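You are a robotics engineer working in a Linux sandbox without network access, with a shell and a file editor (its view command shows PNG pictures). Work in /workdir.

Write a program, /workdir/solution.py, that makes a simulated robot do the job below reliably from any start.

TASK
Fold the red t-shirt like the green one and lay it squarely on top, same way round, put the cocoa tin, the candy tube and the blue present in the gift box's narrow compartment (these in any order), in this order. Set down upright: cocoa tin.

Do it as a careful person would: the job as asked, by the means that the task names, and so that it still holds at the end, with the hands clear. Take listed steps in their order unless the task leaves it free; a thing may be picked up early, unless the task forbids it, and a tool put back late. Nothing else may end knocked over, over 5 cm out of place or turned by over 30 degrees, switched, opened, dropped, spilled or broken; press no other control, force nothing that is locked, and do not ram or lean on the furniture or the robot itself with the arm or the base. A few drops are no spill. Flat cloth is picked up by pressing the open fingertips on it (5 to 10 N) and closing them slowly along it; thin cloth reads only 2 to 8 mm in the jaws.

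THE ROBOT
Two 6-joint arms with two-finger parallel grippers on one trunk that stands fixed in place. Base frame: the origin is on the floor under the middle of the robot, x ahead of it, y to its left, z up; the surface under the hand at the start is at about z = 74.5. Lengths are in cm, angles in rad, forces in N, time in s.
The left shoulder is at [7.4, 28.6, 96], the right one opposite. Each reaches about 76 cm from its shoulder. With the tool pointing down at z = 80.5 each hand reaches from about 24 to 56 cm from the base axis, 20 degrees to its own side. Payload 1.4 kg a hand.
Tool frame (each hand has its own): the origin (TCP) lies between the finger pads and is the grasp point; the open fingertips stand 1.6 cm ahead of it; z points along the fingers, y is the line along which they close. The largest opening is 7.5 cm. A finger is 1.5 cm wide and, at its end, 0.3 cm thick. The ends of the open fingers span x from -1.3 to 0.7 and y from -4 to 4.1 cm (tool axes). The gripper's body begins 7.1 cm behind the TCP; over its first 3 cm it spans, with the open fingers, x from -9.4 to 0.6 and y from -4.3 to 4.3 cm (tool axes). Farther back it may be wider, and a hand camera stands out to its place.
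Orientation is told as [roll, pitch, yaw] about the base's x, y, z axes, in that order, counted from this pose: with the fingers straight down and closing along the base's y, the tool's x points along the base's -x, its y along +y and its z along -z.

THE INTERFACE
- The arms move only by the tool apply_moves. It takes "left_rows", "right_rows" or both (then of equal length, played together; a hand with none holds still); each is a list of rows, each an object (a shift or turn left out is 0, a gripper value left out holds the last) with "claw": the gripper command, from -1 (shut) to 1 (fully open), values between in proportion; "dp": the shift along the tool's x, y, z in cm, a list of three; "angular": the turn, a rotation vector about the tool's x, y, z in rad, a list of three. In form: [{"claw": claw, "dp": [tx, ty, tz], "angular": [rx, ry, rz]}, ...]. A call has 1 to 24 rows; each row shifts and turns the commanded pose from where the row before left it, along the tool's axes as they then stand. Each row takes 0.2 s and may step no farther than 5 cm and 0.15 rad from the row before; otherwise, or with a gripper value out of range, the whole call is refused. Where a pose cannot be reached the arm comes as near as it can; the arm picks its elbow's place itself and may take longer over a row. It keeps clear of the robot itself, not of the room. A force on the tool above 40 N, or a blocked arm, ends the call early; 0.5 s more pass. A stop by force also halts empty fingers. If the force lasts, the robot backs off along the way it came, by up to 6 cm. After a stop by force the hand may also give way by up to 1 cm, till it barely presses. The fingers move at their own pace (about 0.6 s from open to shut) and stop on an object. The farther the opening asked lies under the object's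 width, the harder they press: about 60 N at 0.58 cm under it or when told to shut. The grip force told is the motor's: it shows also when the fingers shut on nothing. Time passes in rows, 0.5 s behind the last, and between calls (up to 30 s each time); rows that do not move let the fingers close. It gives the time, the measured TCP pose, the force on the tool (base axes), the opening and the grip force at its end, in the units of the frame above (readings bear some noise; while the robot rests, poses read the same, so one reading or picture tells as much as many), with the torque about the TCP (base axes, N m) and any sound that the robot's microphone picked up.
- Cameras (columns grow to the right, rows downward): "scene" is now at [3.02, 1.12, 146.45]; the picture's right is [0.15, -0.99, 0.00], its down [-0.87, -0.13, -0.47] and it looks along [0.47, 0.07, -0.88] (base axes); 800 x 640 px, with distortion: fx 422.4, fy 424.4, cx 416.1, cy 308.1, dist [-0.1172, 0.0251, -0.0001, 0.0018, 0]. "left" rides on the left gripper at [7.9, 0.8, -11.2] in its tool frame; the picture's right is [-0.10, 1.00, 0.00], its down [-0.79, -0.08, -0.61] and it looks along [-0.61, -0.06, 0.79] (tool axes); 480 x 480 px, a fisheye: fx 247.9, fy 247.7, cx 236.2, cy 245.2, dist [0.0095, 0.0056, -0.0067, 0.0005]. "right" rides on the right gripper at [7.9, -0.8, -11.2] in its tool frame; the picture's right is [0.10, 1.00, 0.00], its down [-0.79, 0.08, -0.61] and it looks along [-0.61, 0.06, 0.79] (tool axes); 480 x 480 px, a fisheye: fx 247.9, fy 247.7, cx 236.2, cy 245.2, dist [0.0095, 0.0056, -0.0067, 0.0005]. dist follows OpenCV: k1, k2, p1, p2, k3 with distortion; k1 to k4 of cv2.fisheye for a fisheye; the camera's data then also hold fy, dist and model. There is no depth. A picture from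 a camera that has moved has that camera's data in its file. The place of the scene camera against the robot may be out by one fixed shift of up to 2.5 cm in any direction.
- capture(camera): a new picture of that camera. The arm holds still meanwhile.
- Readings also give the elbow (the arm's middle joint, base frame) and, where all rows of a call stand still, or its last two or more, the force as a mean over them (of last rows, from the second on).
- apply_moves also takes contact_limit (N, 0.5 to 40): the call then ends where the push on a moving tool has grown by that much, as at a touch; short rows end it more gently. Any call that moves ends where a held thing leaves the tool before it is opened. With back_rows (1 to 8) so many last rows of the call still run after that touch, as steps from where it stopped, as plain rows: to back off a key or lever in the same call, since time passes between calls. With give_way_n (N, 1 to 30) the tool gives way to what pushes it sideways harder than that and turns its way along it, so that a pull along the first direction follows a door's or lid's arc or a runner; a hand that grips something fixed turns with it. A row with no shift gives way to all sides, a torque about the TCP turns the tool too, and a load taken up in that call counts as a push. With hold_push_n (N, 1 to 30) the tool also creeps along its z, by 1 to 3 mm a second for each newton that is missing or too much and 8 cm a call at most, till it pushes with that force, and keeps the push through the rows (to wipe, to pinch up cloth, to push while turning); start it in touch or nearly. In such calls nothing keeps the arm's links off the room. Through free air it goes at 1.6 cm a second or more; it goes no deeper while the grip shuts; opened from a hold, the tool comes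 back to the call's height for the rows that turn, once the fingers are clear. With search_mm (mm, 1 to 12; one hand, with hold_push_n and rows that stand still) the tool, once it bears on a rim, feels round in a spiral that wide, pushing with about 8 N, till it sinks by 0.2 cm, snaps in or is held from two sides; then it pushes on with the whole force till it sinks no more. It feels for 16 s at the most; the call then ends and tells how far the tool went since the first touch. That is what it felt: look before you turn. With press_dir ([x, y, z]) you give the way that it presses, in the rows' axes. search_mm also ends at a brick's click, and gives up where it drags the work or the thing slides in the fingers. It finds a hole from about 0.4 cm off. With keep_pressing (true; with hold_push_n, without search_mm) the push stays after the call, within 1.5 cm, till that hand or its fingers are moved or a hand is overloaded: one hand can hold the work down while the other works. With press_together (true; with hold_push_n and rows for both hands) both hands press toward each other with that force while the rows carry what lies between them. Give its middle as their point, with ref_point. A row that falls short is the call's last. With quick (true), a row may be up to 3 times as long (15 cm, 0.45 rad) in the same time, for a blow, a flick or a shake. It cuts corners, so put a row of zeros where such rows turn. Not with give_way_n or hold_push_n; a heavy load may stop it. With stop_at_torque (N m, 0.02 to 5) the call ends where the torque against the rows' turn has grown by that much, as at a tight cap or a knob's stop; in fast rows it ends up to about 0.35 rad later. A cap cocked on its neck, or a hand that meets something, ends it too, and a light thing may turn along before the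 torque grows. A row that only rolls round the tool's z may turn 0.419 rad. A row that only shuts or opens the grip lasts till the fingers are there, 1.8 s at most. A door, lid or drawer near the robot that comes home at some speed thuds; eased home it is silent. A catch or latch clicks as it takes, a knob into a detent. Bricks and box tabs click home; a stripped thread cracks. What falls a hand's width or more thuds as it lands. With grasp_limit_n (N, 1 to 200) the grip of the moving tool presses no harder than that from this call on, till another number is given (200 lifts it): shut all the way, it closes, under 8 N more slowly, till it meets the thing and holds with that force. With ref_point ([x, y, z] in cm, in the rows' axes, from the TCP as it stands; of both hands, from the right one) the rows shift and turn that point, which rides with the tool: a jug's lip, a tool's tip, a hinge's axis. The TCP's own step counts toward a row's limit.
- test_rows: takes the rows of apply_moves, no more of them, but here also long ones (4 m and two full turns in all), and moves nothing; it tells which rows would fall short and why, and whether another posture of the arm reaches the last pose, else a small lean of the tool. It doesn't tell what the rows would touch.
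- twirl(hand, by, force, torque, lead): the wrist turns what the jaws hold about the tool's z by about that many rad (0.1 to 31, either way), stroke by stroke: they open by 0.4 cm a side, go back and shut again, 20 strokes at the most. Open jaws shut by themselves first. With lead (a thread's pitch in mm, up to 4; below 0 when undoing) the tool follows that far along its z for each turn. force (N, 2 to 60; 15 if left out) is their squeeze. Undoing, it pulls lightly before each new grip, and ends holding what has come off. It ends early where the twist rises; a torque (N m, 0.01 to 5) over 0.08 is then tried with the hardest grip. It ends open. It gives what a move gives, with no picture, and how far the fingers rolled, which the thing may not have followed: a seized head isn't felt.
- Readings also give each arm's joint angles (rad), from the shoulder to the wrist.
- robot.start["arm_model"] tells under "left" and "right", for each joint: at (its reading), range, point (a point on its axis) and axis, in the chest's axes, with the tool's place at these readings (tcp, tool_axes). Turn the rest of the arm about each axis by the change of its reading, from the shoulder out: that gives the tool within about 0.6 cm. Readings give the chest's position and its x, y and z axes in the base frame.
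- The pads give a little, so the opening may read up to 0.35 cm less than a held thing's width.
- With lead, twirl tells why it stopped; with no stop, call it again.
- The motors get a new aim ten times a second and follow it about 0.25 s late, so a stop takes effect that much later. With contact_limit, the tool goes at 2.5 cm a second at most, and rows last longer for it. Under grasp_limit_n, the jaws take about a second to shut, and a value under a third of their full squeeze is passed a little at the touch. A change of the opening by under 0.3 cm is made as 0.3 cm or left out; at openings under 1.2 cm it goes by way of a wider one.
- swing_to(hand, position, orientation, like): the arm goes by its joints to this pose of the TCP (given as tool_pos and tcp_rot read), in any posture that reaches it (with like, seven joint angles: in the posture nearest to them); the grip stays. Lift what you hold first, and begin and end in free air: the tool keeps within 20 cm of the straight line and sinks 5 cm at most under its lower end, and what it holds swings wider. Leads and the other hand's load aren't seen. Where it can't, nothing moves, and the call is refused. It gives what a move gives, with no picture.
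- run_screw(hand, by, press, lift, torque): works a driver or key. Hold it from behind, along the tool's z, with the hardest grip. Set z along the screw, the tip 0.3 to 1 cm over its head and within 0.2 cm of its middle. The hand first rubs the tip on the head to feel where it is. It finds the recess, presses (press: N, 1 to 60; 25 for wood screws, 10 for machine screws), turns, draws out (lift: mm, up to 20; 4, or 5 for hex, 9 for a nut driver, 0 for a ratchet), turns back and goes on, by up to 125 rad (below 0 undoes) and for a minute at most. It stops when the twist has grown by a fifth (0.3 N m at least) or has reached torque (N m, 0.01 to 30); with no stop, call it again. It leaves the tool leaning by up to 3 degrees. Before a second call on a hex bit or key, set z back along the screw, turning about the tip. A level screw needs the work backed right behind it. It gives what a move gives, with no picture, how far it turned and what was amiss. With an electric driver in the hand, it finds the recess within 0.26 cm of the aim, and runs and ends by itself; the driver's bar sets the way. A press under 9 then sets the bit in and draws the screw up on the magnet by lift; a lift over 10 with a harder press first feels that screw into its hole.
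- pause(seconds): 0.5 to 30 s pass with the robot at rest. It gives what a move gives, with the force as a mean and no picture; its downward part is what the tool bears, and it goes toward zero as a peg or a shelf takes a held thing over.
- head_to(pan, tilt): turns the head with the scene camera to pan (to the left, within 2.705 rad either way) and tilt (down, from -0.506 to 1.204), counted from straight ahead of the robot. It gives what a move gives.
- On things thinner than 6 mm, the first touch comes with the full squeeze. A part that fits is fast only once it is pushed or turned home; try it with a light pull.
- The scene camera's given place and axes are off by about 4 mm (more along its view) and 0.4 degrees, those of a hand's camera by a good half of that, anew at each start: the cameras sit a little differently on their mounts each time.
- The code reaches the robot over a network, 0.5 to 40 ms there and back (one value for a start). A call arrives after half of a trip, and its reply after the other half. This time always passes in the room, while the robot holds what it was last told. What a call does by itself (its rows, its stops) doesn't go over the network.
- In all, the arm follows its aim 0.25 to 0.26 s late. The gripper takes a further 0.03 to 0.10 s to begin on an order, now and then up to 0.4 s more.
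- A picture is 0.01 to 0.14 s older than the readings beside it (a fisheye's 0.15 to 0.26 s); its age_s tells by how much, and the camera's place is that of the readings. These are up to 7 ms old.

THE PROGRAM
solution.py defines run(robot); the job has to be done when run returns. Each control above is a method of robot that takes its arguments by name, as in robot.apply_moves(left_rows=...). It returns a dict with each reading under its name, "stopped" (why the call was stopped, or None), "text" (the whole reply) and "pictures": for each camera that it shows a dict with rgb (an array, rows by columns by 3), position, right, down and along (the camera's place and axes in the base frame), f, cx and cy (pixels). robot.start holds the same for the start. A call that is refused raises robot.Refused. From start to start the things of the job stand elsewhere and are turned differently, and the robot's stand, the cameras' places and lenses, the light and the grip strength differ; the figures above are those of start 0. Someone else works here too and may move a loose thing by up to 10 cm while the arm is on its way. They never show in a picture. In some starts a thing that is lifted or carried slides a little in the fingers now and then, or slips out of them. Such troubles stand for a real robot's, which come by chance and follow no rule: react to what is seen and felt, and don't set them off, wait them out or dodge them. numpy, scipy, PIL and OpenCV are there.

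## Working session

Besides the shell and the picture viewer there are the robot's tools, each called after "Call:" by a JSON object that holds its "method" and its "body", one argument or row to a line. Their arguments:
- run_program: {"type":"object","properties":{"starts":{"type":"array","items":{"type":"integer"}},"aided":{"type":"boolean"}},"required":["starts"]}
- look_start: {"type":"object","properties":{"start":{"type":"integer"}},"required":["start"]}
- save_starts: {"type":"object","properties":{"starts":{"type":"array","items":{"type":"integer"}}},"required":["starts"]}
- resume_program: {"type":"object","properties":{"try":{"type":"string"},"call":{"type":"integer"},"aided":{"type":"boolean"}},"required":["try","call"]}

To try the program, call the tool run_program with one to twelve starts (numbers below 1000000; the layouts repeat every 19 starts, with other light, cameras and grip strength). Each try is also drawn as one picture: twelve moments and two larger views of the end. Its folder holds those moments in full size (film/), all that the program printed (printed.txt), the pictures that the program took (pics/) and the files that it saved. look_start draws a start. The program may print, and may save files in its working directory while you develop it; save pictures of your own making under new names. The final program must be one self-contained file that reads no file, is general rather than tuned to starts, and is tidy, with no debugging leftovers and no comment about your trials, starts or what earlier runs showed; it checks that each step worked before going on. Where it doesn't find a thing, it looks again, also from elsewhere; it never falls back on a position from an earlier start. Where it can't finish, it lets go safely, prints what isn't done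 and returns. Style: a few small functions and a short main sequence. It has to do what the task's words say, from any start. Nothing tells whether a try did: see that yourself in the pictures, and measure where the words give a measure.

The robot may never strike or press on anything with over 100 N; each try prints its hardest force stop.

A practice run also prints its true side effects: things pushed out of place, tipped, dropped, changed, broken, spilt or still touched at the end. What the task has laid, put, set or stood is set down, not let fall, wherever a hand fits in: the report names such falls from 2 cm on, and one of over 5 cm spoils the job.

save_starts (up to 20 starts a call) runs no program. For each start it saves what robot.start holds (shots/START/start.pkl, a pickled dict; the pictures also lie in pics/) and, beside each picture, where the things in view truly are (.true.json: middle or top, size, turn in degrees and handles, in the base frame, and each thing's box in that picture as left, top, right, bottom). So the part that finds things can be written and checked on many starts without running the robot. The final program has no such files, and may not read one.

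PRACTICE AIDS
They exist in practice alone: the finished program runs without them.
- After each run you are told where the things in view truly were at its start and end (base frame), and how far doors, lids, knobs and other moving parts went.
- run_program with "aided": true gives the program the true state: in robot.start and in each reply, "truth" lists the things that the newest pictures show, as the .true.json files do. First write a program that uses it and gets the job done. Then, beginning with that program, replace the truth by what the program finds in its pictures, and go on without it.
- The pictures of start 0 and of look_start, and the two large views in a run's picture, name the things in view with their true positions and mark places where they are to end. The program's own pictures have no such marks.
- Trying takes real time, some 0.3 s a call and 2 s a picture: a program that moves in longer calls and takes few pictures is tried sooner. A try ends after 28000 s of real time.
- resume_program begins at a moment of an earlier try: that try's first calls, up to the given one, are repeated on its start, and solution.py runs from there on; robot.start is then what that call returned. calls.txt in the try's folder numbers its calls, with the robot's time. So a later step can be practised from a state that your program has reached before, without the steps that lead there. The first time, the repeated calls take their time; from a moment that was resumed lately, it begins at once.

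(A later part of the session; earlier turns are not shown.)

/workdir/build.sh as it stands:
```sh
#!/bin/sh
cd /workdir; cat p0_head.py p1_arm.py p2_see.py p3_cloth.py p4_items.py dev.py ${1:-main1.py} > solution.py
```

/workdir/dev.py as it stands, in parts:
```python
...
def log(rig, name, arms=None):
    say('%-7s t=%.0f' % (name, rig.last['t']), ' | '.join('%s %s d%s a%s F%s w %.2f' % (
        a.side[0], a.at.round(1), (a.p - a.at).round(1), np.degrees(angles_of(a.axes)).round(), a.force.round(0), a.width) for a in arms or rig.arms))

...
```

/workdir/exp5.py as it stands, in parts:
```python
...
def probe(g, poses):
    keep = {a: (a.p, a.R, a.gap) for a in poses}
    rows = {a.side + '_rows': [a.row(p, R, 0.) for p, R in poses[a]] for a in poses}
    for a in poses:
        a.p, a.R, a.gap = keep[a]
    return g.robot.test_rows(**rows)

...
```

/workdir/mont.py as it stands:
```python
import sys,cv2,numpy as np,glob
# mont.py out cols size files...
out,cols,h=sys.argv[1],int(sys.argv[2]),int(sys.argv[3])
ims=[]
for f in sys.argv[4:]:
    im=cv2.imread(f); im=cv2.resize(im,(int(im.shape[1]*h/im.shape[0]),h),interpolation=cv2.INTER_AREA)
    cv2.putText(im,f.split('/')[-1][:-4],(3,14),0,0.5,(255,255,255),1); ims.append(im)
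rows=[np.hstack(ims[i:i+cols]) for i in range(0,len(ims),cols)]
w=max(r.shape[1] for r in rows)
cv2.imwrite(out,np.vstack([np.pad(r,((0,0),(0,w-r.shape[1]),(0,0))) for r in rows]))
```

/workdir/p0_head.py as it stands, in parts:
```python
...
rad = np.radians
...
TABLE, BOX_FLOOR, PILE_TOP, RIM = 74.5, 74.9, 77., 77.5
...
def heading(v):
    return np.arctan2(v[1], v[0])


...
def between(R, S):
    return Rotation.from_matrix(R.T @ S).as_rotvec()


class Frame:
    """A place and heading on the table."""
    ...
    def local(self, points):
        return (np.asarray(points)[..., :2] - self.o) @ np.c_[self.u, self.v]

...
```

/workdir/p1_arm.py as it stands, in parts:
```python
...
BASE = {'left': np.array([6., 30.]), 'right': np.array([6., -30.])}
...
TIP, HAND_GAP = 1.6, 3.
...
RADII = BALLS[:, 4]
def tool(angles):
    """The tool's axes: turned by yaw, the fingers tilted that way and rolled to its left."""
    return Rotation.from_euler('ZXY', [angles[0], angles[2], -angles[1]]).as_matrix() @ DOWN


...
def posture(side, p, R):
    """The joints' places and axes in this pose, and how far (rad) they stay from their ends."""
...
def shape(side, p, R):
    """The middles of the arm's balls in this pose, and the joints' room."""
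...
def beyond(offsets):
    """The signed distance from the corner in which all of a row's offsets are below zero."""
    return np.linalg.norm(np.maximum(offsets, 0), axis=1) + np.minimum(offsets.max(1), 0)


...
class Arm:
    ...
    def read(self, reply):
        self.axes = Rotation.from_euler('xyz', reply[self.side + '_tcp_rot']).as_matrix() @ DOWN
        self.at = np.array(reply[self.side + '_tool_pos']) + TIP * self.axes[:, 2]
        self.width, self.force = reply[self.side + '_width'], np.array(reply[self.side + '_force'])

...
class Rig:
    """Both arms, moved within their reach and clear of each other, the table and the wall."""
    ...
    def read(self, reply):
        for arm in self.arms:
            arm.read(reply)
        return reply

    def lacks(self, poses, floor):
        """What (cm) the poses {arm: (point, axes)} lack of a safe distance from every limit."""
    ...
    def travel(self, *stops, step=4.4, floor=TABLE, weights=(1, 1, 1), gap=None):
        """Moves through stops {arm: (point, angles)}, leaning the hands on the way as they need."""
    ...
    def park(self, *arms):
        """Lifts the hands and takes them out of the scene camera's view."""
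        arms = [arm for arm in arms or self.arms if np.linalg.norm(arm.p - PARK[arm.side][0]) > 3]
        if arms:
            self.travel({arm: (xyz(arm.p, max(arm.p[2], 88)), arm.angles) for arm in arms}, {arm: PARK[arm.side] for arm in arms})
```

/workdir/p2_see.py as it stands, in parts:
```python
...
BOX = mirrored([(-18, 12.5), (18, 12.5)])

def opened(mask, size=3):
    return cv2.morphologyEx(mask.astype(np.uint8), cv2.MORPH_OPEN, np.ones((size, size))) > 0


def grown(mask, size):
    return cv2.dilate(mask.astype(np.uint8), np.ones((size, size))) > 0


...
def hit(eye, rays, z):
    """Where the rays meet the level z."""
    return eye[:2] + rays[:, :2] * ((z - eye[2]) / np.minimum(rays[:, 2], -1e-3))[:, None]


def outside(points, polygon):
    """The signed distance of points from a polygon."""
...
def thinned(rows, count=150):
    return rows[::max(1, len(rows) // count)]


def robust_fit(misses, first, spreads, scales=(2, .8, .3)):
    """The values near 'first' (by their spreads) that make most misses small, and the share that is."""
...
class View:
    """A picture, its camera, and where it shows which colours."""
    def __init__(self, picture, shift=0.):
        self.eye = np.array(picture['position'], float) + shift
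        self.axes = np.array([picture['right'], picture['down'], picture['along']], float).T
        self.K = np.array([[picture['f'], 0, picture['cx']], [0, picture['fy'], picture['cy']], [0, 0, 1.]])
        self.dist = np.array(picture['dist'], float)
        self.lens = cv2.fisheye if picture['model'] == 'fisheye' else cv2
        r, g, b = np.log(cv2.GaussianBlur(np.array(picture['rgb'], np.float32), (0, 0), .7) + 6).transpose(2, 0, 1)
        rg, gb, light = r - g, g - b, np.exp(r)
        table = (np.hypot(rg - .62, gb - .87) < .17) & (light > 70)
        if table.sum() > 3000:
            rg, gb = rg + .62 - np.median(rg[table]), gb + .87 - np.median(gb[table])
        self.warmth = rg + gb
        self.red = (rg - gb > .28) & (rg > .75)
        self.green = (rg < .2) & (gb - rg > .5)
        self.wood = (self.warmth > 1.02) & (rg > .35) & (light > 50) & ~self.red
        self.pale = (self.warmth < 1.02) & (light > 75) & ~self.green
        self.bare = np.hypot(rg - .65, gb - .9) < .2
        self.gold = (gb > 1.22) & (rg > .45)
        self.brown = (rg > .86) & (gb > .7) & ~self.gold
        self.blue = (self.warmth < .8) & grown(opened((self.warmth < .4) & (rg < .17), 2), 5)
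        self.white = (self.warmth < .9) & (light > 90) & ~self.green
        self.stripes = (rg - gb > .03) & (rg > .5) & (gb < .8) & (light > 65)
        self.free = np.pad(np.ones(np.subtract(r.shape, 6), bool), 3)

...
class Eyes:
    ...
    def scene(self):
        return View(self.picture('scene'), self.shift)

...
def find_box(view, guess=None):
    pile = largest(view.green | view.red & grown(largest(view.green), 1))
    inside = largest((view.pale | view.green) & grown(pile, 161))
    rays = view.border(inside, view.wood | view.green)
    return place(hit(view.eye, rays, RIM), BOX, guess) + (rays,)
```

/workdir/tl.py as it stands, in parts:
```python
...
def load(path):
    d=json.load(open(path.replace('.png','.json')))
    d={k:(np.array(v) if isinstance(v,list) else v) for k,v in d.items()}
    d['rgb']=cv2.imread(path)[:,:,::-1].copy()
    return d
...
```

```bash
cd /workdir; for n in 10 14; do echo == $n; grep -v "^find" runs/018_start$n/log.txt | cut -c1-170| sed 's/l \[2.*| r/r/' | head -34; done; python3 mont.py v/m.png 4 420 $(ls runs/018_start0/pics/*right.png | tail -n +2) $(ls runs/018_start12/pics/*right.png | sed -n '2p;6p;14p;15p;16p;17p')
```

```text
== 10
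true ('cocoa tin', [21.1, -32.1, 77.5], 86.0) ('candy tube', [37.9, -28.5, 78.2], 172.0) ('blue present', [46.2, -35.1, 76.3], -108.0)
survey -43.25 (21.7 31.0 -2°) (36.5 -10.3 1°) (30.0 -10.4 1°) [1.   0.77 1.  ] [ 0.   0.  -0.8]
plan candy tube 2.1 [ 2. 10.] [ 1. 10.] [13.3  6.1]
   true ([37.9, -28.5, 78.2], 172.0)
grip    t=19 r [ 37.5 -28.9  78.9] d[-0.3 -0.2 -0.7] a[ 2. 11.  1.] F[ 0. -1.  3.] w 3.48
   want [ 37.2 -29.   78.8]
carried 5 t=24 r [50.4 -3.5 86. ] d[-0.5 -0.4 -1.2] a[ 2. 13.  2.] F[ 0. -0. -1.] w 3.48
offset right [-1.8 -0.6  0.2] [ 1. -1. -3.] 0.73 177
set     t=29 r [48.6 -4.3 80.6] d[-0.4  0.1 -1.5] a[ 1. 12.  2.] F[ 1. -0.  1.] w 3.48
   want [48.1 -4.5 79.3]
plan cocoa tin 1.9 [-49.   5.] [11.  5.] [13.3 -0.7]
   true ([21.1, -32.1, 77.5], 86.0)
TROUBLE t=44 r [ 20.1 -31.8  84.7] d[0. 0. 0.] a[-48.   6.  -1.] F[0. 1. 1.] w 7.48
right hand out of reach, approached as far as the arm can: row 2 (row 2: the arm would meet the robot's body; short by 1.2 cm and 0.0 rad)
plan cocoa tin 1.9 [-49.   5.] [11.  5.] [13.3 -0.7]
   true ([21.1, -32.1, 77.5], 86.0)
TROUBLE t=56 r [ 20.  -31.7  84.6] d[0. 0. 0.] a[-49.   5.  -0.] F[-0.  0.  1.] w 7.48
right hand out of reach, approached as far as the arm can: row 1 (row 1: the arm would meet the robot's body; short by 0.6 cm and 0.0 rad)
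plan cocoa tin 1.9 [-49.  10.] [11. 10.] [13.3 -0.7]
   true ([21.1, -32.1, 77.5], 86.0)
TROUBLE t=69 r [ 20.  -31.   85.7] d[0. 0. 0.] a[-49.  10.   0.] F[0. 0. 1.] w 7.48
right hand out of reach, approached as far as the arm can: row 1 (row 1: the arm would meet the robot's body; short by 1.7 cm and 0.0 rad)
plan blue present 1.9 [-17.   0.] [1. 0.] [13.2 -7.6]
   true ([46.2, -35.1, 76.3], -108.0)
grip    t=87 r [ 45.5 -35.3  75.9] d[-0.6 -0.1 -0.5] a[-17.   1.   1.] F[0. 0. 2.] w 4.16
   want [ 45.1 -35.3  76.1]
carried 5 t=90 r [ 50.4 -17.9  82.1] d[-0.5  0.3 -0.3] a[1. 1. 1.] F[-6. -2.  0.] w 4.16
offset right [-1.7 -0.3 -0.3] [ 1. -1. -2.] 0.6 163
set     t=96 r [ 48.7 -17.6  77.6] d[-0.7  0.4 -0.7] a[0. 1. 1.] F[ 0. -0.  2.] w 4.16
   want [ 48.2 -17.9  76.3]
plan cocoa tin 1.9 [-49.  10.] [11. 10.] [13.3 -0.7]
   true ([21.1, -32.1, 77.5], 86.0)
TROUBLE t=108 r [ 20.  -31.4  85.2] d[0. 0. 0.] a[-49.  10.  -0.] F[0. 0. 2.] w 7.46
right hand out of reach, approached as far as the arm can: row 1 (row 1: the arm would meet the robot's body; short by 1.2 cm and 0.0 rad)
== 14
true ('cocoa tin', [53.6, -35.0, 77.5], 94.0) ('candy tube', [29.4, -20.3, 78.2], 56.0) ('blue present', [31.1, -31.9, 76.3], -124.0)
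survey -42.0 (31.6 34.1 -3°) (55.8 -11.3 7°) (50.8 -12.0 7°) [1. 1. 1.] [ 0.   0.  -0.7]
plan blue present -0.2 [-35.  30.] [27. 45.] [13.2 -7.6]
TROUBLE t=13 r [ 29.1 -29.2  83.4] d[ 0.1 -0.  -0.4] a[-35.  30.   0.] F[-0. -1.  1.] w 7.49
the blue present is no longer where it was
plan blue present 0.3 [-34.  45.] [27. 45.] [13.2 -7.6]
   true ([39.5, -37.5, 76.3], -125.0)
grip    t=33 r [ 42.8 -39.7  76.4] d[ 0.   0.1 -0.5] a[-53.  46.  -0.] F[-2.  1.  1.] w 4.29
   want [ 42.1 -39.4  76.1]
carried 8 t=38 r [ 71.1 -16.8  86.5] d[-0.2  0.6 -1.2] a[24. 47. -0.] F[-8. -1. -0.] w 4.29
offset right [ 1.1 -0.   0.3] [ 0.  7. -1.] 0.75 157
set     t=44 r [ 73.  -16.2  78.7] d[-0.7  0.5 -3.3] a[25. 48. -1.] F[-4. -1.  5.] w 4.29
   want [ 72.  -16.3  76.9]
plan cocoa tin -1.1 [-5. 40.] [17. 40.] [12.4 -0.7]
   true ([53.6, -35.0, 77.5], 94.0)
grip    t=66 r [ 56.8 -35.8  79.3] d[-0.   0.  -0.7] a[-5. 41.  0.] F[-2.  1.  2.] w 3.97
   want [ 55.9 -35.7  78.7]
carried 6 t=70 r [69.5 -9.9 87.2] d[-0.1 -0.2 -1. ] a[18. 46.  0.] F[-9. -2. -1.] w 3.97
offset right [-2.3  0.4 -0.1] [-4.  2.  0.] 0.55 174
TROUBLE t=77 r [67.2 -9.1 81.6] d[0. 0. 0.] a[17. 48. -1.] F[ 0. -1.  1.] w 1.82
stopped in row 5 (right hand): the held thing left the tool; the commanded pose is now the measured one
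plan candy tube -1.4 [63. 45.] [17. 45.] [12.4  6.1]
TROUBLE t=91 r [ 28.  -24.5  85. ] d[ 0.1  0.2 -0.2] a[62. 44.  0.] F[-0.  2.  1.] w 7.49
the candy tube is no longer where it was
plan candy tube -1.4 [63. 45.] [17. 45.] [12.4  6.1]
TROUBLE t=105 r [ 28.2 -24.4  85.1] d[-0.1  0.2 -0.2] a[62. 44. -0.] F[0. 1. 1.] w 7.49
the candy tube is no longer where it was
plan candy tube -1.4 [63. 45.] [17. 45.] [12.4  6.1]
TROUBLE t=118 r [ 28.  -24.4  85.1] d[ 0.1  0.2 -0.3] a[62. 44. -0.] F[0. 0. 1.] w 7.49
the candy tube is no longer where it was
plan candy tube -1.4 [63. 45.] [17. 45.] [12.4  6.1]
TROUBLE t=131 r [ 28.1 -24.5  85.1] d[-0.1  0.2 -0.2] a[63. 44. -0.] F[-1.  1.  1.] w 7.49
the candy tube is no longer where it was
plan candy tube -1.4 [63. 45.] [17. 45.] [12.4  6.1]
```

View /workdir/v/m.png

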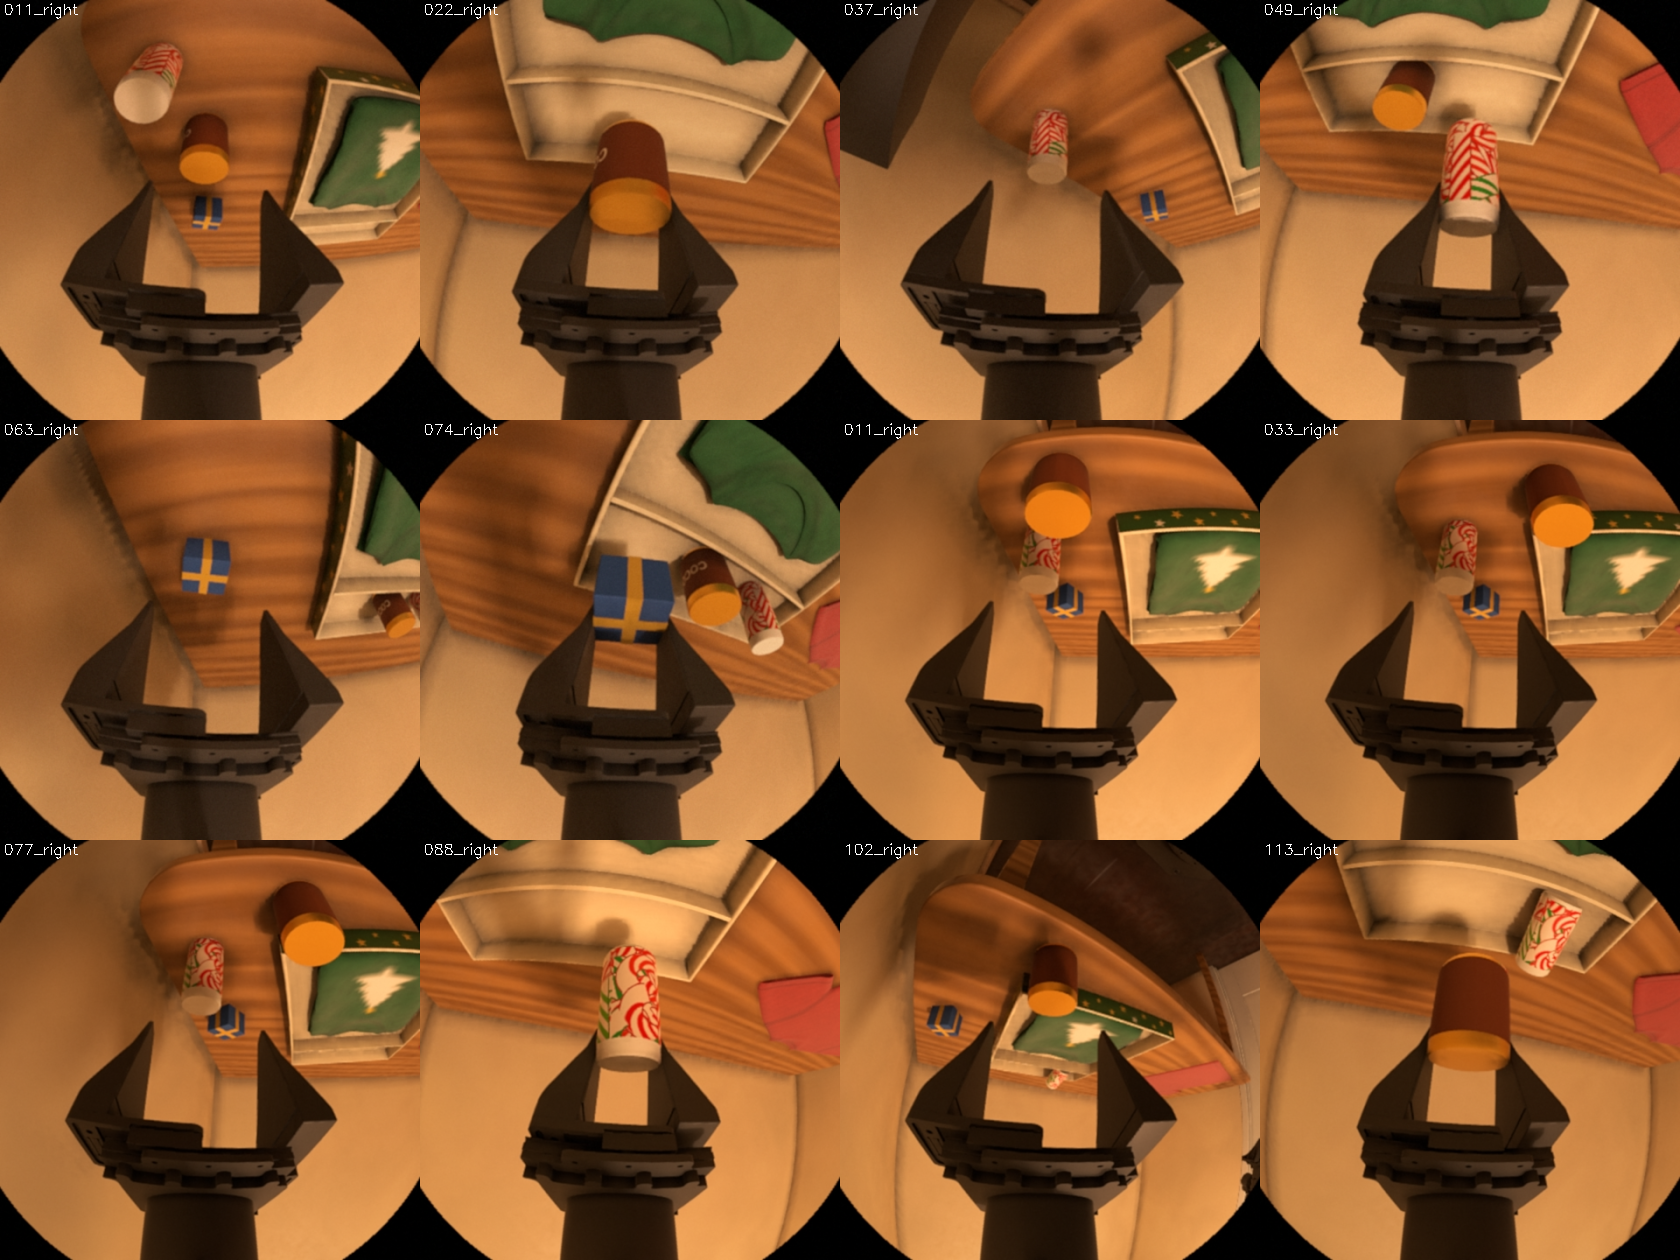

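```bash
cd /workdir; cat > t7.py <<'E'
from tl import *
import glob,sys
exec(open('p0_head.py').read()); exec(open('p2_see.py').read())
ims=[]
for f in sys.argv[1:]:
    c=load(f); v=View(c)
    L=np.log(cv2.GaussianBlur(c['rgb'].astype('float32').sum(2),(0,0),1)+18)
    th=cv2.morphologyEx(L,cv2.MORPH_TOPHAT,cv2.getStructuringElement(cv2.MORPH_ELLIPSE,(11,11)))
    im=(c['rgb'][:,:,::-1]*.7).astype('uint8')
    im[v.pale]=im[v.pale]*[1.3,1,.5]
    im[(th>.07)&(v.warmth<1.2)]=(0,0,255)
    ims.append(im[:300])
cv2.imwrite('/workdir/v/m.png',np.vstack([np.hstack(ims[i:i+3]) for i in range(0,len(ims),3)]))
E
grep -n "right" runs/018_start14/calls.txt | grep capture | head -8; ls runs/018_start{3,10}/pics/*right.png | tr '\n' ' '; python3 t7.py runs/018_start0/pics/{022,049,074}_right.png runs/018_start12/pics/{088,113}_right.png $(ls runs/018_start3/pics/*right.png | sed -n '3p;5p;7p')  $(ls runs/018_start14/pics/*right.png | sed -n '5p;7p') $(ls runs/018_start10/pics/*right.png | sed -n '3p;11p')
```

```text
runs/018_start10/pics/000_right.png runs/018_start10/pics/011_right.png runs/018_start10/pics/020_right.png runs/018_start10/pics/035_right.png runs/018_start10/pics/039_right.png runs/018_start10/pics/047_right.png runs/018_start10/pics/052_right.png runs/018_start10/pics/061_right.png runs/018_start10/pics/065_right.png runs/018_start10/pics/074_right.png runs/018_start10/pics/082_right.png runs/018_start10/pics/096_right.png runs/018_start10/pics/101_right.png runs/018_start10/pics/109_right.png runs/018_start10/pics/114_right.png runs/018_start10/pics/121_right.png runs/018_start10/pics/126_right.png runs/018_start10/pics/133_right.png runs/018_start10/pics/138_right.png runs/018_start10/pics/145_right.png runs/018_start10/pics/150_right.png runs/018_start10/pics/157_right.png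 runs/018_start10/pics/161_right.png runs/018_start10/pics/169_right.png runs/018_start10/pics/173_right.png runs/018_start3/pics/000_right.png runs/018_start3/pics/011_right.png runs/018_start3/pics/022_right.png runs/018_start3/pics/037_right.png runs/018_start3/pics/047_right.png runs/018_start3/pics/062_right.png runs/018_start3/pics/073_right.png 
```

View /workdir/v/m.png

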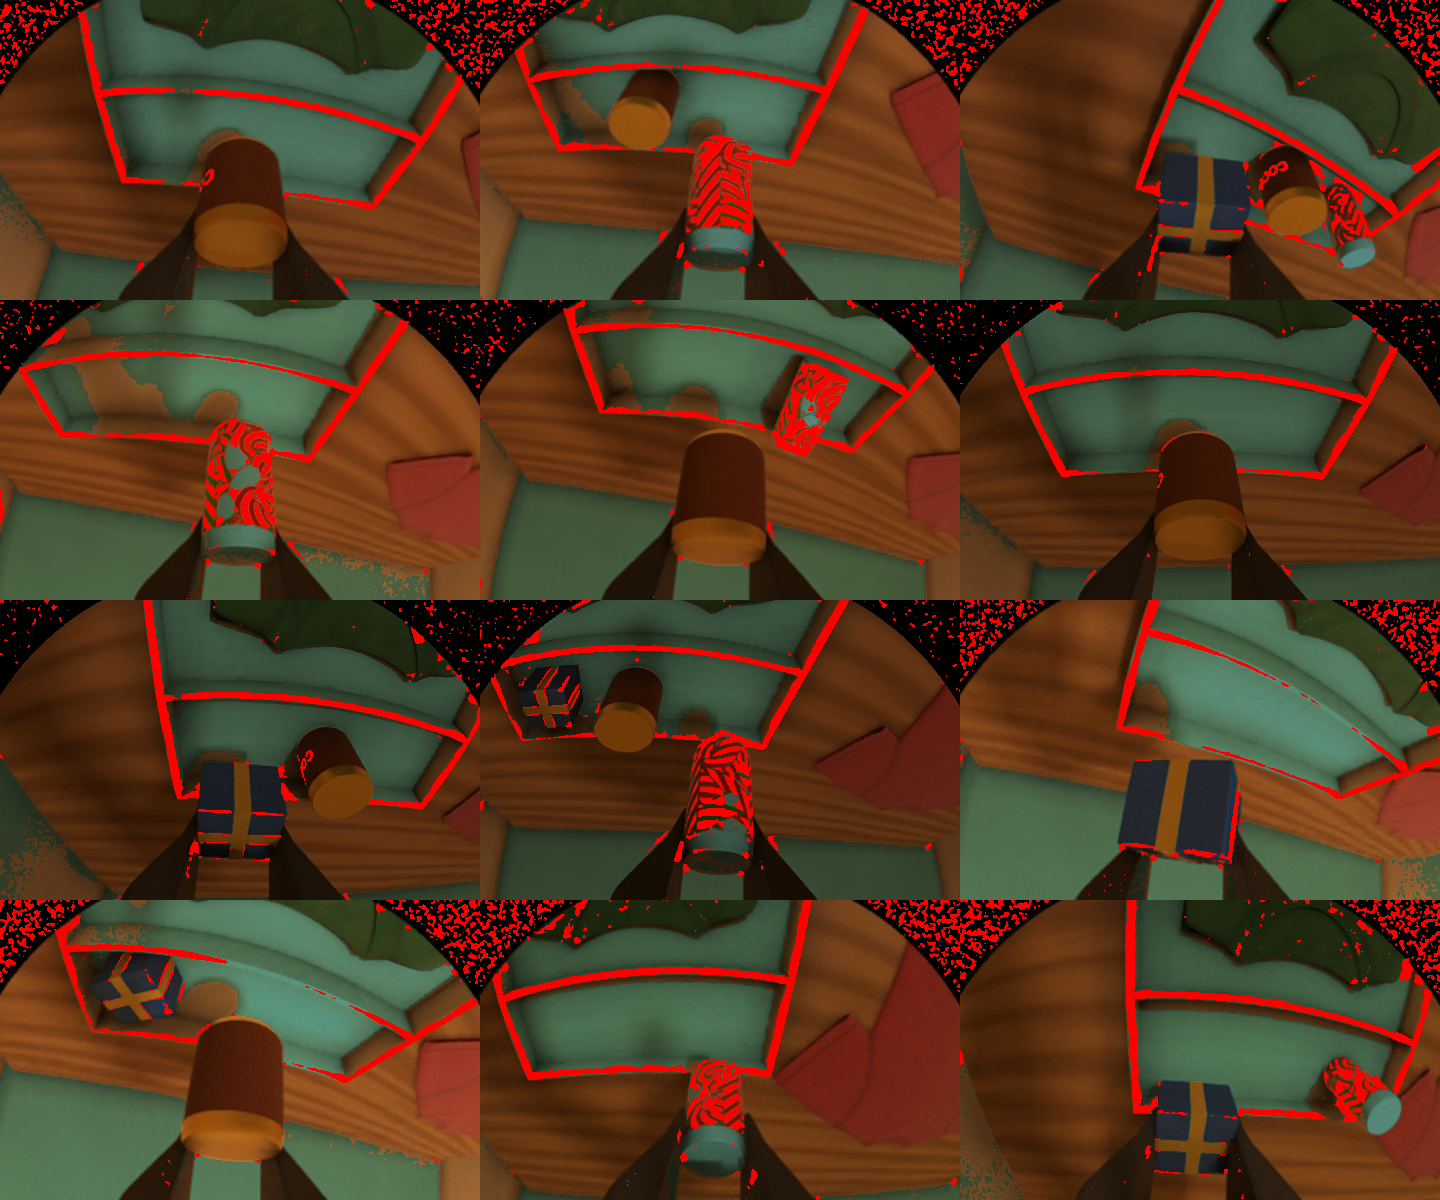

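```bash
cd /workdir; python3 - <<'E'
s=open('p2_see.py').read()
s=s.replace("        self.stripes = (rg - gb > .03) & (rg > .5) & (gb < .8) & (light > 65)\n",
"""        ridges = cv2.morphologyEx(g, cv2.MORPH_TOPHAT, disc(11))
        self.stripes = (rg - gb > .03) & (rg > .5) & ((gb < .75) & (light > 65) | grown((ridges > .3) & (self.warmth < 1.5), 7))
        self.lines = (ridges > .09) & (self.warmth < 1.15) & (light > 80) & ~grown(self.stripes | self.blue, 11)
""").replace("self.white = (self.warmth < .9) & (light > 90) & ~self.green","self.white = (self.warmth < 1.25) & (light > 80) & ~self.green")
s=s.replace('''def opened(mask''','''def disc(size):
    return cv2.getStructuringElement(cv2.MORPH_ELLIPSE, (size, size))


def closed(mask, size):
    return cv2.morphologyEx(mask.astype(np.uint8), cv2.MORPH_CLOSE, disc(size)) > 0


def opened(mask''')
open('p2_see.py','w').write(s)
E
cat > t5.py <<'E'
from tl import *
import glob,sys
exec(open('p0_head.py').read()); exec(open('p2_see.py').read())
ims=[]
for f in sys.argv[1:]:
    c=load(f); v=View(c)
    im=(c['rgb'][:,:,::-1]*.6).astype('uint8')
    k=7 if 'scene' in f else 21
    im[v.white]=im[v.white]*[1.6,1,.6]; im[v.gold]=(0,200,255); im[v.brown]=(0,80,160); im[closed(opened(v.stripes,2),k)]=(255,0,255); im[v.stripes]=(0,0,255); im[closed(v.blue,k)]=(255,200,0); im[v.lines]=(0,255,0)
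    ims.append(cv2.resize(im[170:470,520:800],None,fx=1.4,fy=1.4,interpolation=cv2.INTER_NEAREST)[:340] if 'scene' in f else im[:340,44:436])
cv2.imwrite('/workdir/v/gifts.png',np.vstack([np.hstack(ims[i:i+4]) for i in range(0,len(ims),4)]))
E
python3 t5.py runs/018_start0/pics/{011,037,049,074}_right.png runs/018_start12/pics/{011,033,088,113}_right.png $(ls runs/018_start14/pics/*right.png | sed -n '2p;4p;7p;10p') $(for d in runs/017_start{12,4,7,1}; do ls $d/pics/*scene.png | sed -n 2p; done)
```

```text
(no output)
```

View /workdir/v/gifts.png

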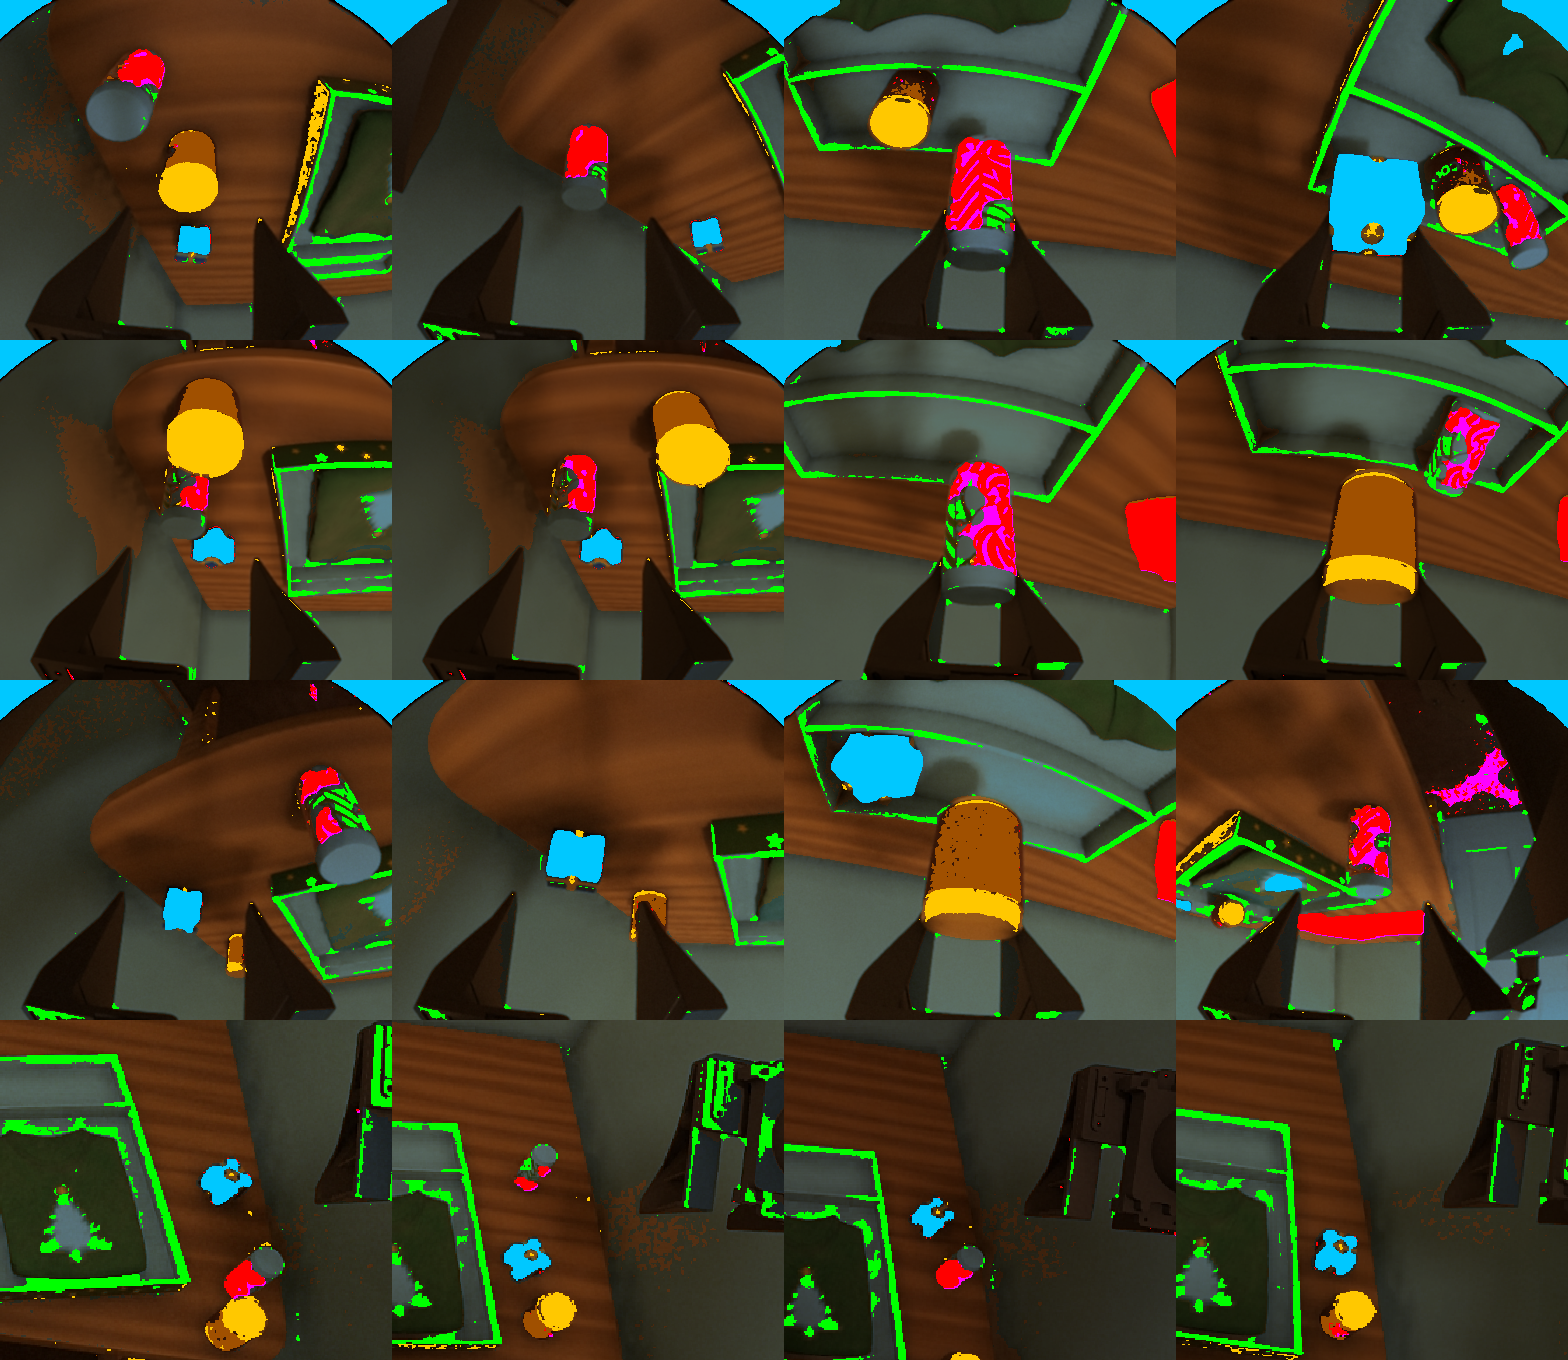

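```bash
cd /workdir
cat > t8.py <<'E'
from tl import *
import glob,sys
exec(open('p0_head.py').read()); exec(open('p2_see.py').read())
for d in sorted(glob.glob('runs/018_*')):
    n=int(d.split('start')[1])%19; T={t['name']:t for t in json.load(open(f'shots/{n}/pics/000_scene.true.json'))['things']}
    v=View(load(sorted(glob.glob(d+'/pics/*scene.png'))[1])); B=Frame(T['flat gift box']['centre'],rad(T['flat gift box']['yaw']+90))
    rays=thinned(find_box(v)[2]); v.eye+=robust_fit(lambda x:outside(B.local(hit(v.eye+x,rays,RIM)),BOX),[0,0,-1],[2,2,2])[0]
    u,w=B.local(hit(v.eye,v.rays(np.argwhere(v.lines)[:,::-1]),RIM)).T
    m=lambda x:np.round(np.percentile(x,[5,50,95]),2) if len(x) else None
    print(n,m(u[(abs(u-17.8)<.7)&(abs(w)<11)]),m(u[(abs(u-8.8)<.7)&(abs(w)<11)]),m(w[(abs(w-12.3)<.7)&(abs(u)<17)]),m(w[(abs(w+12.3)<.7)&(abs(u)<17)]),m(u[(abs(u+17.8)<.7)&(abs(w)<11)]))
print(T['flat gift box'],T["gift box's narrow compartment"],T['cocoa tin'],T['candy tube'],T['blue present'])
E
python3 t8.py; sed -n 20,24p runs/018_start14/calls.txt | cut -c1-200
```

```text
0 [17.14 17.48 17.87] [8.52 8.8  9.08] [11.92 12.18 12.42] [-12.46 -12.08 -11.7 ] [-18.03 -17.64 -17.2 ]
10 None None [12.   12.31 12.58] [-12.54 -12.16 -11.71] [-18.32 -18.14 -17.13]
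12 [17.14 17.52 17.85] [8.45 8.77 8.98] [11.95 12.21 12.42] [-12.48 -12.07 -11.64] [-18.   -17.62 -17.16]
14 [17.13 17.5  17.91] [8.5  8.75 9.02] [11.96 12.2  12.44] [-12.4  -12.03 -11.66] [-18.1  -17.67 -17.16]
3 [17.14 17.49 17.86] [8.59 8.83 8.99] [11.97 12.24 12.5 ] [-12.48 -12.18 -11.86] [-17.97 -17.61 -17.17]
{'name': 'flat gift box', 'centre': [46.3, -9.2, 76.0], 'size': [25.0, 36.0, 3.0], 'yaw': -91.0, 'tilt': 0, 'foot_top_z': [74.5, 77.5], 'box': [357, 201, 524, 395]} {'name': "gift box's narrow compartment", 'top': [59.5, -9.4, 74.9], 'size': [23.8, 8.5], 'yaw': -91.0} {'name': 'cocoa tin', 'centre': [51.3, -30.1, 77.5], 'size': [4.6, 4.6, 6.0], 'yaw': 14.0, 'tilt': 0, 'foot_top_z': [74.5, 80.5], 'box': [525, 229, 557, 269]} {'name': 'candy tube', 'centre': [27.5, -27.6, 78.2], 'size': [3.6, 3.6, 7.5], 'yaw': -157.0, 'tilt': 0, 'foot_top_z': [74.5, 82.0], 'box': [546, 349, 582, 389]} {'name': 'blue present', 'centre': [37.7, -34.1, 76.3], 'size': [4.2, 4.2, 3.6], 'yaw': -26.0, 'tilt': 0, 'foot_top_z': [74.5, 78.1], 'box': [564, 297, 597, 333]}
20 27.5 s apply_moves
21 28.2 s apply_moves
22 29.4 s apply_moves
23 30.1 s apply_moves
24 33.3 s apply_moves
```

```bash
cd /workdir; grep -v "^find" runs/018_start12/log.txt | cut -c1-150| sed 's/l \[2.*| r/r/' | tail -8; cat > main3.py <<'E'


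def run(robot):
    import pickle
    rig = Rig(robot); R = rig.R
    rig.park(rig.L)
    rig.travel({R: ((30, -30, 90), rad([0, 0, 0]))})
    rng = np.random.default_rng(robot.start['left_tool_pos'][0].__hash__() % 1000); out = []
    rig.wall = -70
    while len(out) < 330:
        p = rng.uniform([18, -44, 76], [30, -16, 91]); a = np.array([heading(p[:2] - BASE['right']) + rng.uniform(-1.9, 1.9), rng.uniform(-.1, .7), 0])
        if rig.lacks({R: (p, tool(a))}, 70).max() > 1.5: continue
        row = {'dp': (R.R.T @ (p - TIP * tool(a)[:, 2] - R.p + TIP * R.R[:, 2])).tolist(), 'angular': between(R.R, tool(a)).tolist()}
        out.append((p, a, robot.test_rows(right_rows=[row])['text']))
    pickle.dump(out, open('probe.pkl', 'wb'))
E
./build.sh main3.py
```

```text
plan blue present 0.3 [-56.  25.] [31. 40.] [13.3 -7.6]
   true ([53.7, -40.6, 76.3], 122.0)
grip    t=155 r [ 55.  -41.2  76.1] d[-0.2 -0.4 -0.9] a[-60.  25.   1.] F[-5.  0.  1.] w 4.12
   want [ 54.4 -41.1  76. ]
carried 5 t=159 r [ 68.3 -22.9  81. ] d[0.2 0.5 1.7] a[29. 39.  0.] F[ 5. -0. -2.] w 4.12
offset right [-0.7  0.6  0.1] [ 2.  1. -1.] 0.78 190
set     t=164 r [ 68.7 -21.6  79.8] d[-0.3  0.1 -2.1] a[31. 41. -1.] F[-0.  0.  2.] w 4.12
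   want [ 67.8 -21.7  77.2]
```

Call:
{"method": "run_program", "body": {
  "starts": [10],
  "aided": true
}}

```text
start 10: the program ran to its end; ended at 5 s after 332 calls; force stops 0; side effects: none; picture: runs/019_start10/film.png
truly, at the start (base frame, cm): red t-shirt middle [45.0, 30.3, 74.7], its own corners (two of the hem, then the upper outer ends) [[21.3, 14.4, 74.7], [22.5, 47.7, 74.7], [57.4, 55.1, 74.8], [55.6, 4.7, 74.8]], the middle of its top edge [65.3, 29.6, 74.7], 100% lying open; cocoa tin middle [21.1, -32.1, 77.5], turned 86.0 degrees; gift box's narrow compartment top [48.3, -9.9, 74.9], turned -89.0 degrees; candy tube middle [37.9, -28.5, 78.2], turned 172.0 degrees; blue present middle [46.2, -35.1, 76.3], turned -108.0 degrees; folded green t-shirt middle [30.1, -10.2, 75.9], turned -90.0 degrees; flat gift box middle [35.0, -10.1, 76.0], turned -89.0 degrees
truly, at the end (base frame, cm): red t-shirt middle [45.0, 30.3, 74.7], its own corners (two of the hem, then the upper outer ends) [[21.3, 14.4, 74.7], [22.5, 47.7, 74.7], [57.4, 55.1, 74.8], [55.6, 4.7, 74.8]], the middle of its top edge [65.3, 29.6, 74.7], 100% lying open; cocoa tin middle [21.1, -32.1, 77.5], turned 86.0 degrees; gift box's narrow compartment top [48.3, -9.9, 74.9], turned -89.0 degrees; candy tube middle [37.9, -28.5, 78.2], turned 172.0 degrees; blue present middle [46.2, -35.1, 76.3], turned -108.0 degrees; folded green t-shirt middle [30.1, -10.2, 75.9], turned -90.0 degrees; flat gift box middle [35.0, -10.1, 76.0], turned -89.0 degrees
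```

```bash
cd /workdir; cat > t9.py <<'E'
import pickle,collections
exec(open('p0_head.py').read()); exec(open('p1_arm.py').read())
D=pickle.load(open('runs/019_start10/probe.pkl','rb'))
import re
print(collections.Counter(re.sub(r'[-\d.]+','#',t)[:110] for _,_,t in D).most_common(6))
for p,a,t in D:
    if 'short' in t and not t.startswith('all'):
        b,room=shape('right',p,tool(a)); x,y,z=b.T
        pl=beyond(np.c_[x-16,z-86])-RADII; ft=beyond(np.c_[np.linalg.norm(b[:,:2]-BASE['right'],axis=1),z-99])-RADII
        own=(np.linalg.norm(b[:13,None]-b[-2:],axis=-1)-RADII[:13,None]-RADII[-2:])
        pl_,_,_=posture('right',p,tool(a))
        if pl.min()>.7 and ft[:18].min()>7.5 and room>.09: print(p.round(0),np.degrees(a[:2]-[heading(p[:2]-BASE['right']),0]).round(),'plat %.1f foot %.1f(%d) own %.1f room %.2f wr %.1f'%(pl.min(),ft[:18].min(),ft[:18].argmin(),own.min(),room,np.linalg.norm(pl_[4,:2]-BASE['right'])),re.findall(r'short by [\d.]+|meet.{18}|joint.{10}',t)[:2])
E
python3 t9.py | head -60
```

```text
[('every row is in reach', 273), ("right hand would fall short: row # (row #: the arm would meet the robot's body; short by # cm and # rad; no cl", 57)]
[ 18. -21.  81.] [44.  9.] plat 1.8 foot 9.4(8) own 10.3 room 0.36 wr 16.5 ["meet the robot's body;", 'short by 3.6']
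[ 22. -36.  82.] [-59.  35.] plat 2.2 foot 9.1(3) own 8.9 room 0.31 wr 14.4 ["meet the robot's body;", 'short by 0.4']
[ 19. -40.  83.] [-44.  30.] plat 2.5 foot 9.2(17) own 8.8 room 0.26 wr 13.1 ["meet the robot's body;", 'short by 2.4']
[ 20. -26.  81.] [85. 32.] plat 3.5 foot 9.2(2) own 8.4 room 0.12 wr 15.4 ["meet the robot's body;", 'short by 1.4']
[ 20. -42.  84.] [-51.   7.] plat 3.7 foot 13.1(8) own 11.2 room 0.55 wr 20.0 ["meet the robot's body;", 'short by 1.0']
[ 19. -33.  88.] [-109.    8.] plat 4.5 foot 7.8(3) own 7.1 room 0.29 wr 12.8 ["meet the robot's body;", 'short by 0.3']
[ 21. -34.  79.] [-72.  27.] plat 2.4 foot 9.0(3) own 9.3 room 0.27 wr 14.9 ["meet the robot's body;", 'short by 2.2']
[ 24. -38.  77.] [-93.  -1.] plat 1.3 foot 13.5(3) own 12.0 room 0.43 wr 19.9 ["meet the robot's body;", 'short by 1.5']
[ 21. -26.  78.] [-62.  17.] plat 0.8 foot 9.7(3) own 10.0 room 0.24 wr 15.3 ["meet the robot's body;", 'short by 1.9']
[ 20. -30.  82.] [-46.  -1.] plat 3.3 foot 8.4(8) own 8.0 room 0.44 wr 17.4 ["meet the robot's body;", 'short by 0.5']
[ 18. -18.  84.] [107.   2.] plat 1.8 foot 11.2(2) own 9.5 room 0.40 wr 16.5 ["meet the robot's body;", 'short by 3.0']
[ 19. -18.  82.] [59. 16.] plat 2.4 foot 12.1(2) own 10.7 room 0.41 wr 17.6 ["meet the robot's body;", 'short by 2.6']
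[ 20. -40.  82.] [-49.   3.] plat 3.7 foot 11.8(8) own 10.5 room 0.51 wr 19.8 ["meet the robot's body;", 'short by 1.3']
[ 20. -19.  78.] [82. 20.] plat 1.7 foot 11.2(2) own 10.5 room 0.34 wr 17.2 ["meet the robot's body;", 'short by 3.3']
[ 21. -38.  78.] [-102.   -5.] plat 0.8 foot 10.1(3) own 10.2 room 0.30 wr 16.3 ["meet the robot's body;", 'short by 4.2']
[ 20. -29.  81.] [-73.  11.] plat 3.8 foot 8.6(3) own 9.0 room 0.33 wr 14.8 ["meet the robot's body;", 'short by 1.2']
[ 18. -41.  81.] [97. 16.] plat 1.6 foot 11.3(2) own 9.7 room 0.32 wr 17.0 ["meet the robot's body;", 'short by 3.8']
[ 21. -33.  79.] [-48.   4.] plat 3.9 foot 10.1(8) own 10.9 room 0.38 wr 17.9 ["meet the robot's body;", 'short by 0.8']
[ 18. -43.  84.] [83. 27.] plat 1.0 foot 11.6(2) own 9.9 room 0.35 wr 17.7 ["meet the robot's body;", 'short by 2.8']
[ 21. -19.  80.] [-80.  10.] plat 4.3 foot 12.5(3) own 11.1 room 0.43 wr 18.6 ["meet the robot's body;", 'short by 0.8']
[ 20. -30.  78.] [-70.  10.] plat 2.7 foot 8.0(3) own 9.2 room 0.23 wr 14.1 ["meet the robot's body;", 'short by 3.1']
[ 23. -40.  76.] [-100.   17.] plat 2.5 foot 14.4(5) own 11.9 room 0.25 wr 20.0 ["meet the robot's body;", 'short by 1.6']
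[ 20. -20.  80.] [101.  21.] plat 1.6 foot 11.4(4) own 9.9 room 0.14 wr 17.6 ["meet the robot's body;", 'short by 2.5']
[ 19. -17.  82.] [69. 27.] plat 2.4 foot 11.9(2) own 10.5 room 0.42 wr 17.6 ["meet the robot's body;", 'short by 2.5']
[ 25. -39.  79.] [-103.    3.] plat 3.5 foot 14.6(3) own 11.9 room 0.44 wr 20.2 ["meet the robot's body;", 'short by 0.6']
[ 20. -24.  79.] [91.  7.] plat 1.5 foot 9.0(2) own 9.4 room 0.28 wr 15.1 ["meet the robot's body;", 'short by 3.0']
[ 19. -17.  82.] [92. 29.] plat 2.5 foot 13.3(2) own 10.5 room 0.15 wr 19.4 ["meet the robot's body;", 'short by 2.1']
[ 19. -37.  76.] [-79.   6.] plat 0.8 foot 9.2(3) own 10.2 room 0.25 wr 15.6 ["meet the robot's body;", 'short by 5.0']
[ 22. -30.  79.] [-39.  16.] plat 1.9 foot 8.5(8) own 10.0 room 0.22 wr 14.9 ["meet the robot's body;", 'short by 0.9']
[ 20. -31.  83.] [98. -5.] plat 2.7 foot 7.6(2) own 8.4 room 0.35 wr 14.2 ["meet the robot's body;", 'short by 1.5']
[ 19. -24.  81.] [-76.  27.] plat 1.6 foot 8.2(3) own 8.4 room 0.31 wr 14.2 ["meet the robot's body;", 'short by 2.8']
[ 21. -44.  78.] [105.  13.] plat 2.3 foot 14.1(4) own 11.6 room 0.24 wr 19.9 ["meet the robot's body;", 'short by 3.1']
[ 20. -40.  85.] [75. 31.] plat 2.6 foot 10.3(2) own 9.2 room 0.39 wr 16.4 ["meet the robot's body;", 'short by 0.4']
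[ 19. -43.  77.] [-35.  -4.] plat 1.0 foot 10.9(8) own 10.6 room 0.57 wr 23.1 ["meet the robot's body;", 'short by 5.1']
[ 20. -23.  82.] [107.  10.] plat 1.5 foot 9.6(4) own 8.6 room 0.26 wr 14.9 ["meet the robot's body;", 'short by 2.1']
[ 19. -35.  85.] [-47.   3.] plat 2.3 foot 8.8(8) own 7.2 room 0.48 wr 16.4 ["meet the robot's body;", 'short by 1.7']
[ 19. -40.  83.] [-61.  16.] plat 2.6 foot 10.3(3) own 9.7 room 0.41 wr 15.8 ["meet the robot's body;", 'short by 2.3']
[ 20. -22.  81.] [-73.  25.] plat 2.5 foot 9.4(3) own 9.2 room 0.34 wr 15.3 ["meet the robot's body;", 'short by 2.3']
[ 21. -28.  80.] [-71.  17.] plat 3.7 foot 9.2(3) own 9.3 room 0.31 wr 15.1 ["meet the robot's body;", 'short by 1.0']
[ 20. -34.  79.] [-41.  13.] plat 3.0 foot 8.3(8) own 9.7 room 0.23 wr 14.7 ["meet the robot's body;", 'short by 2.8']
```

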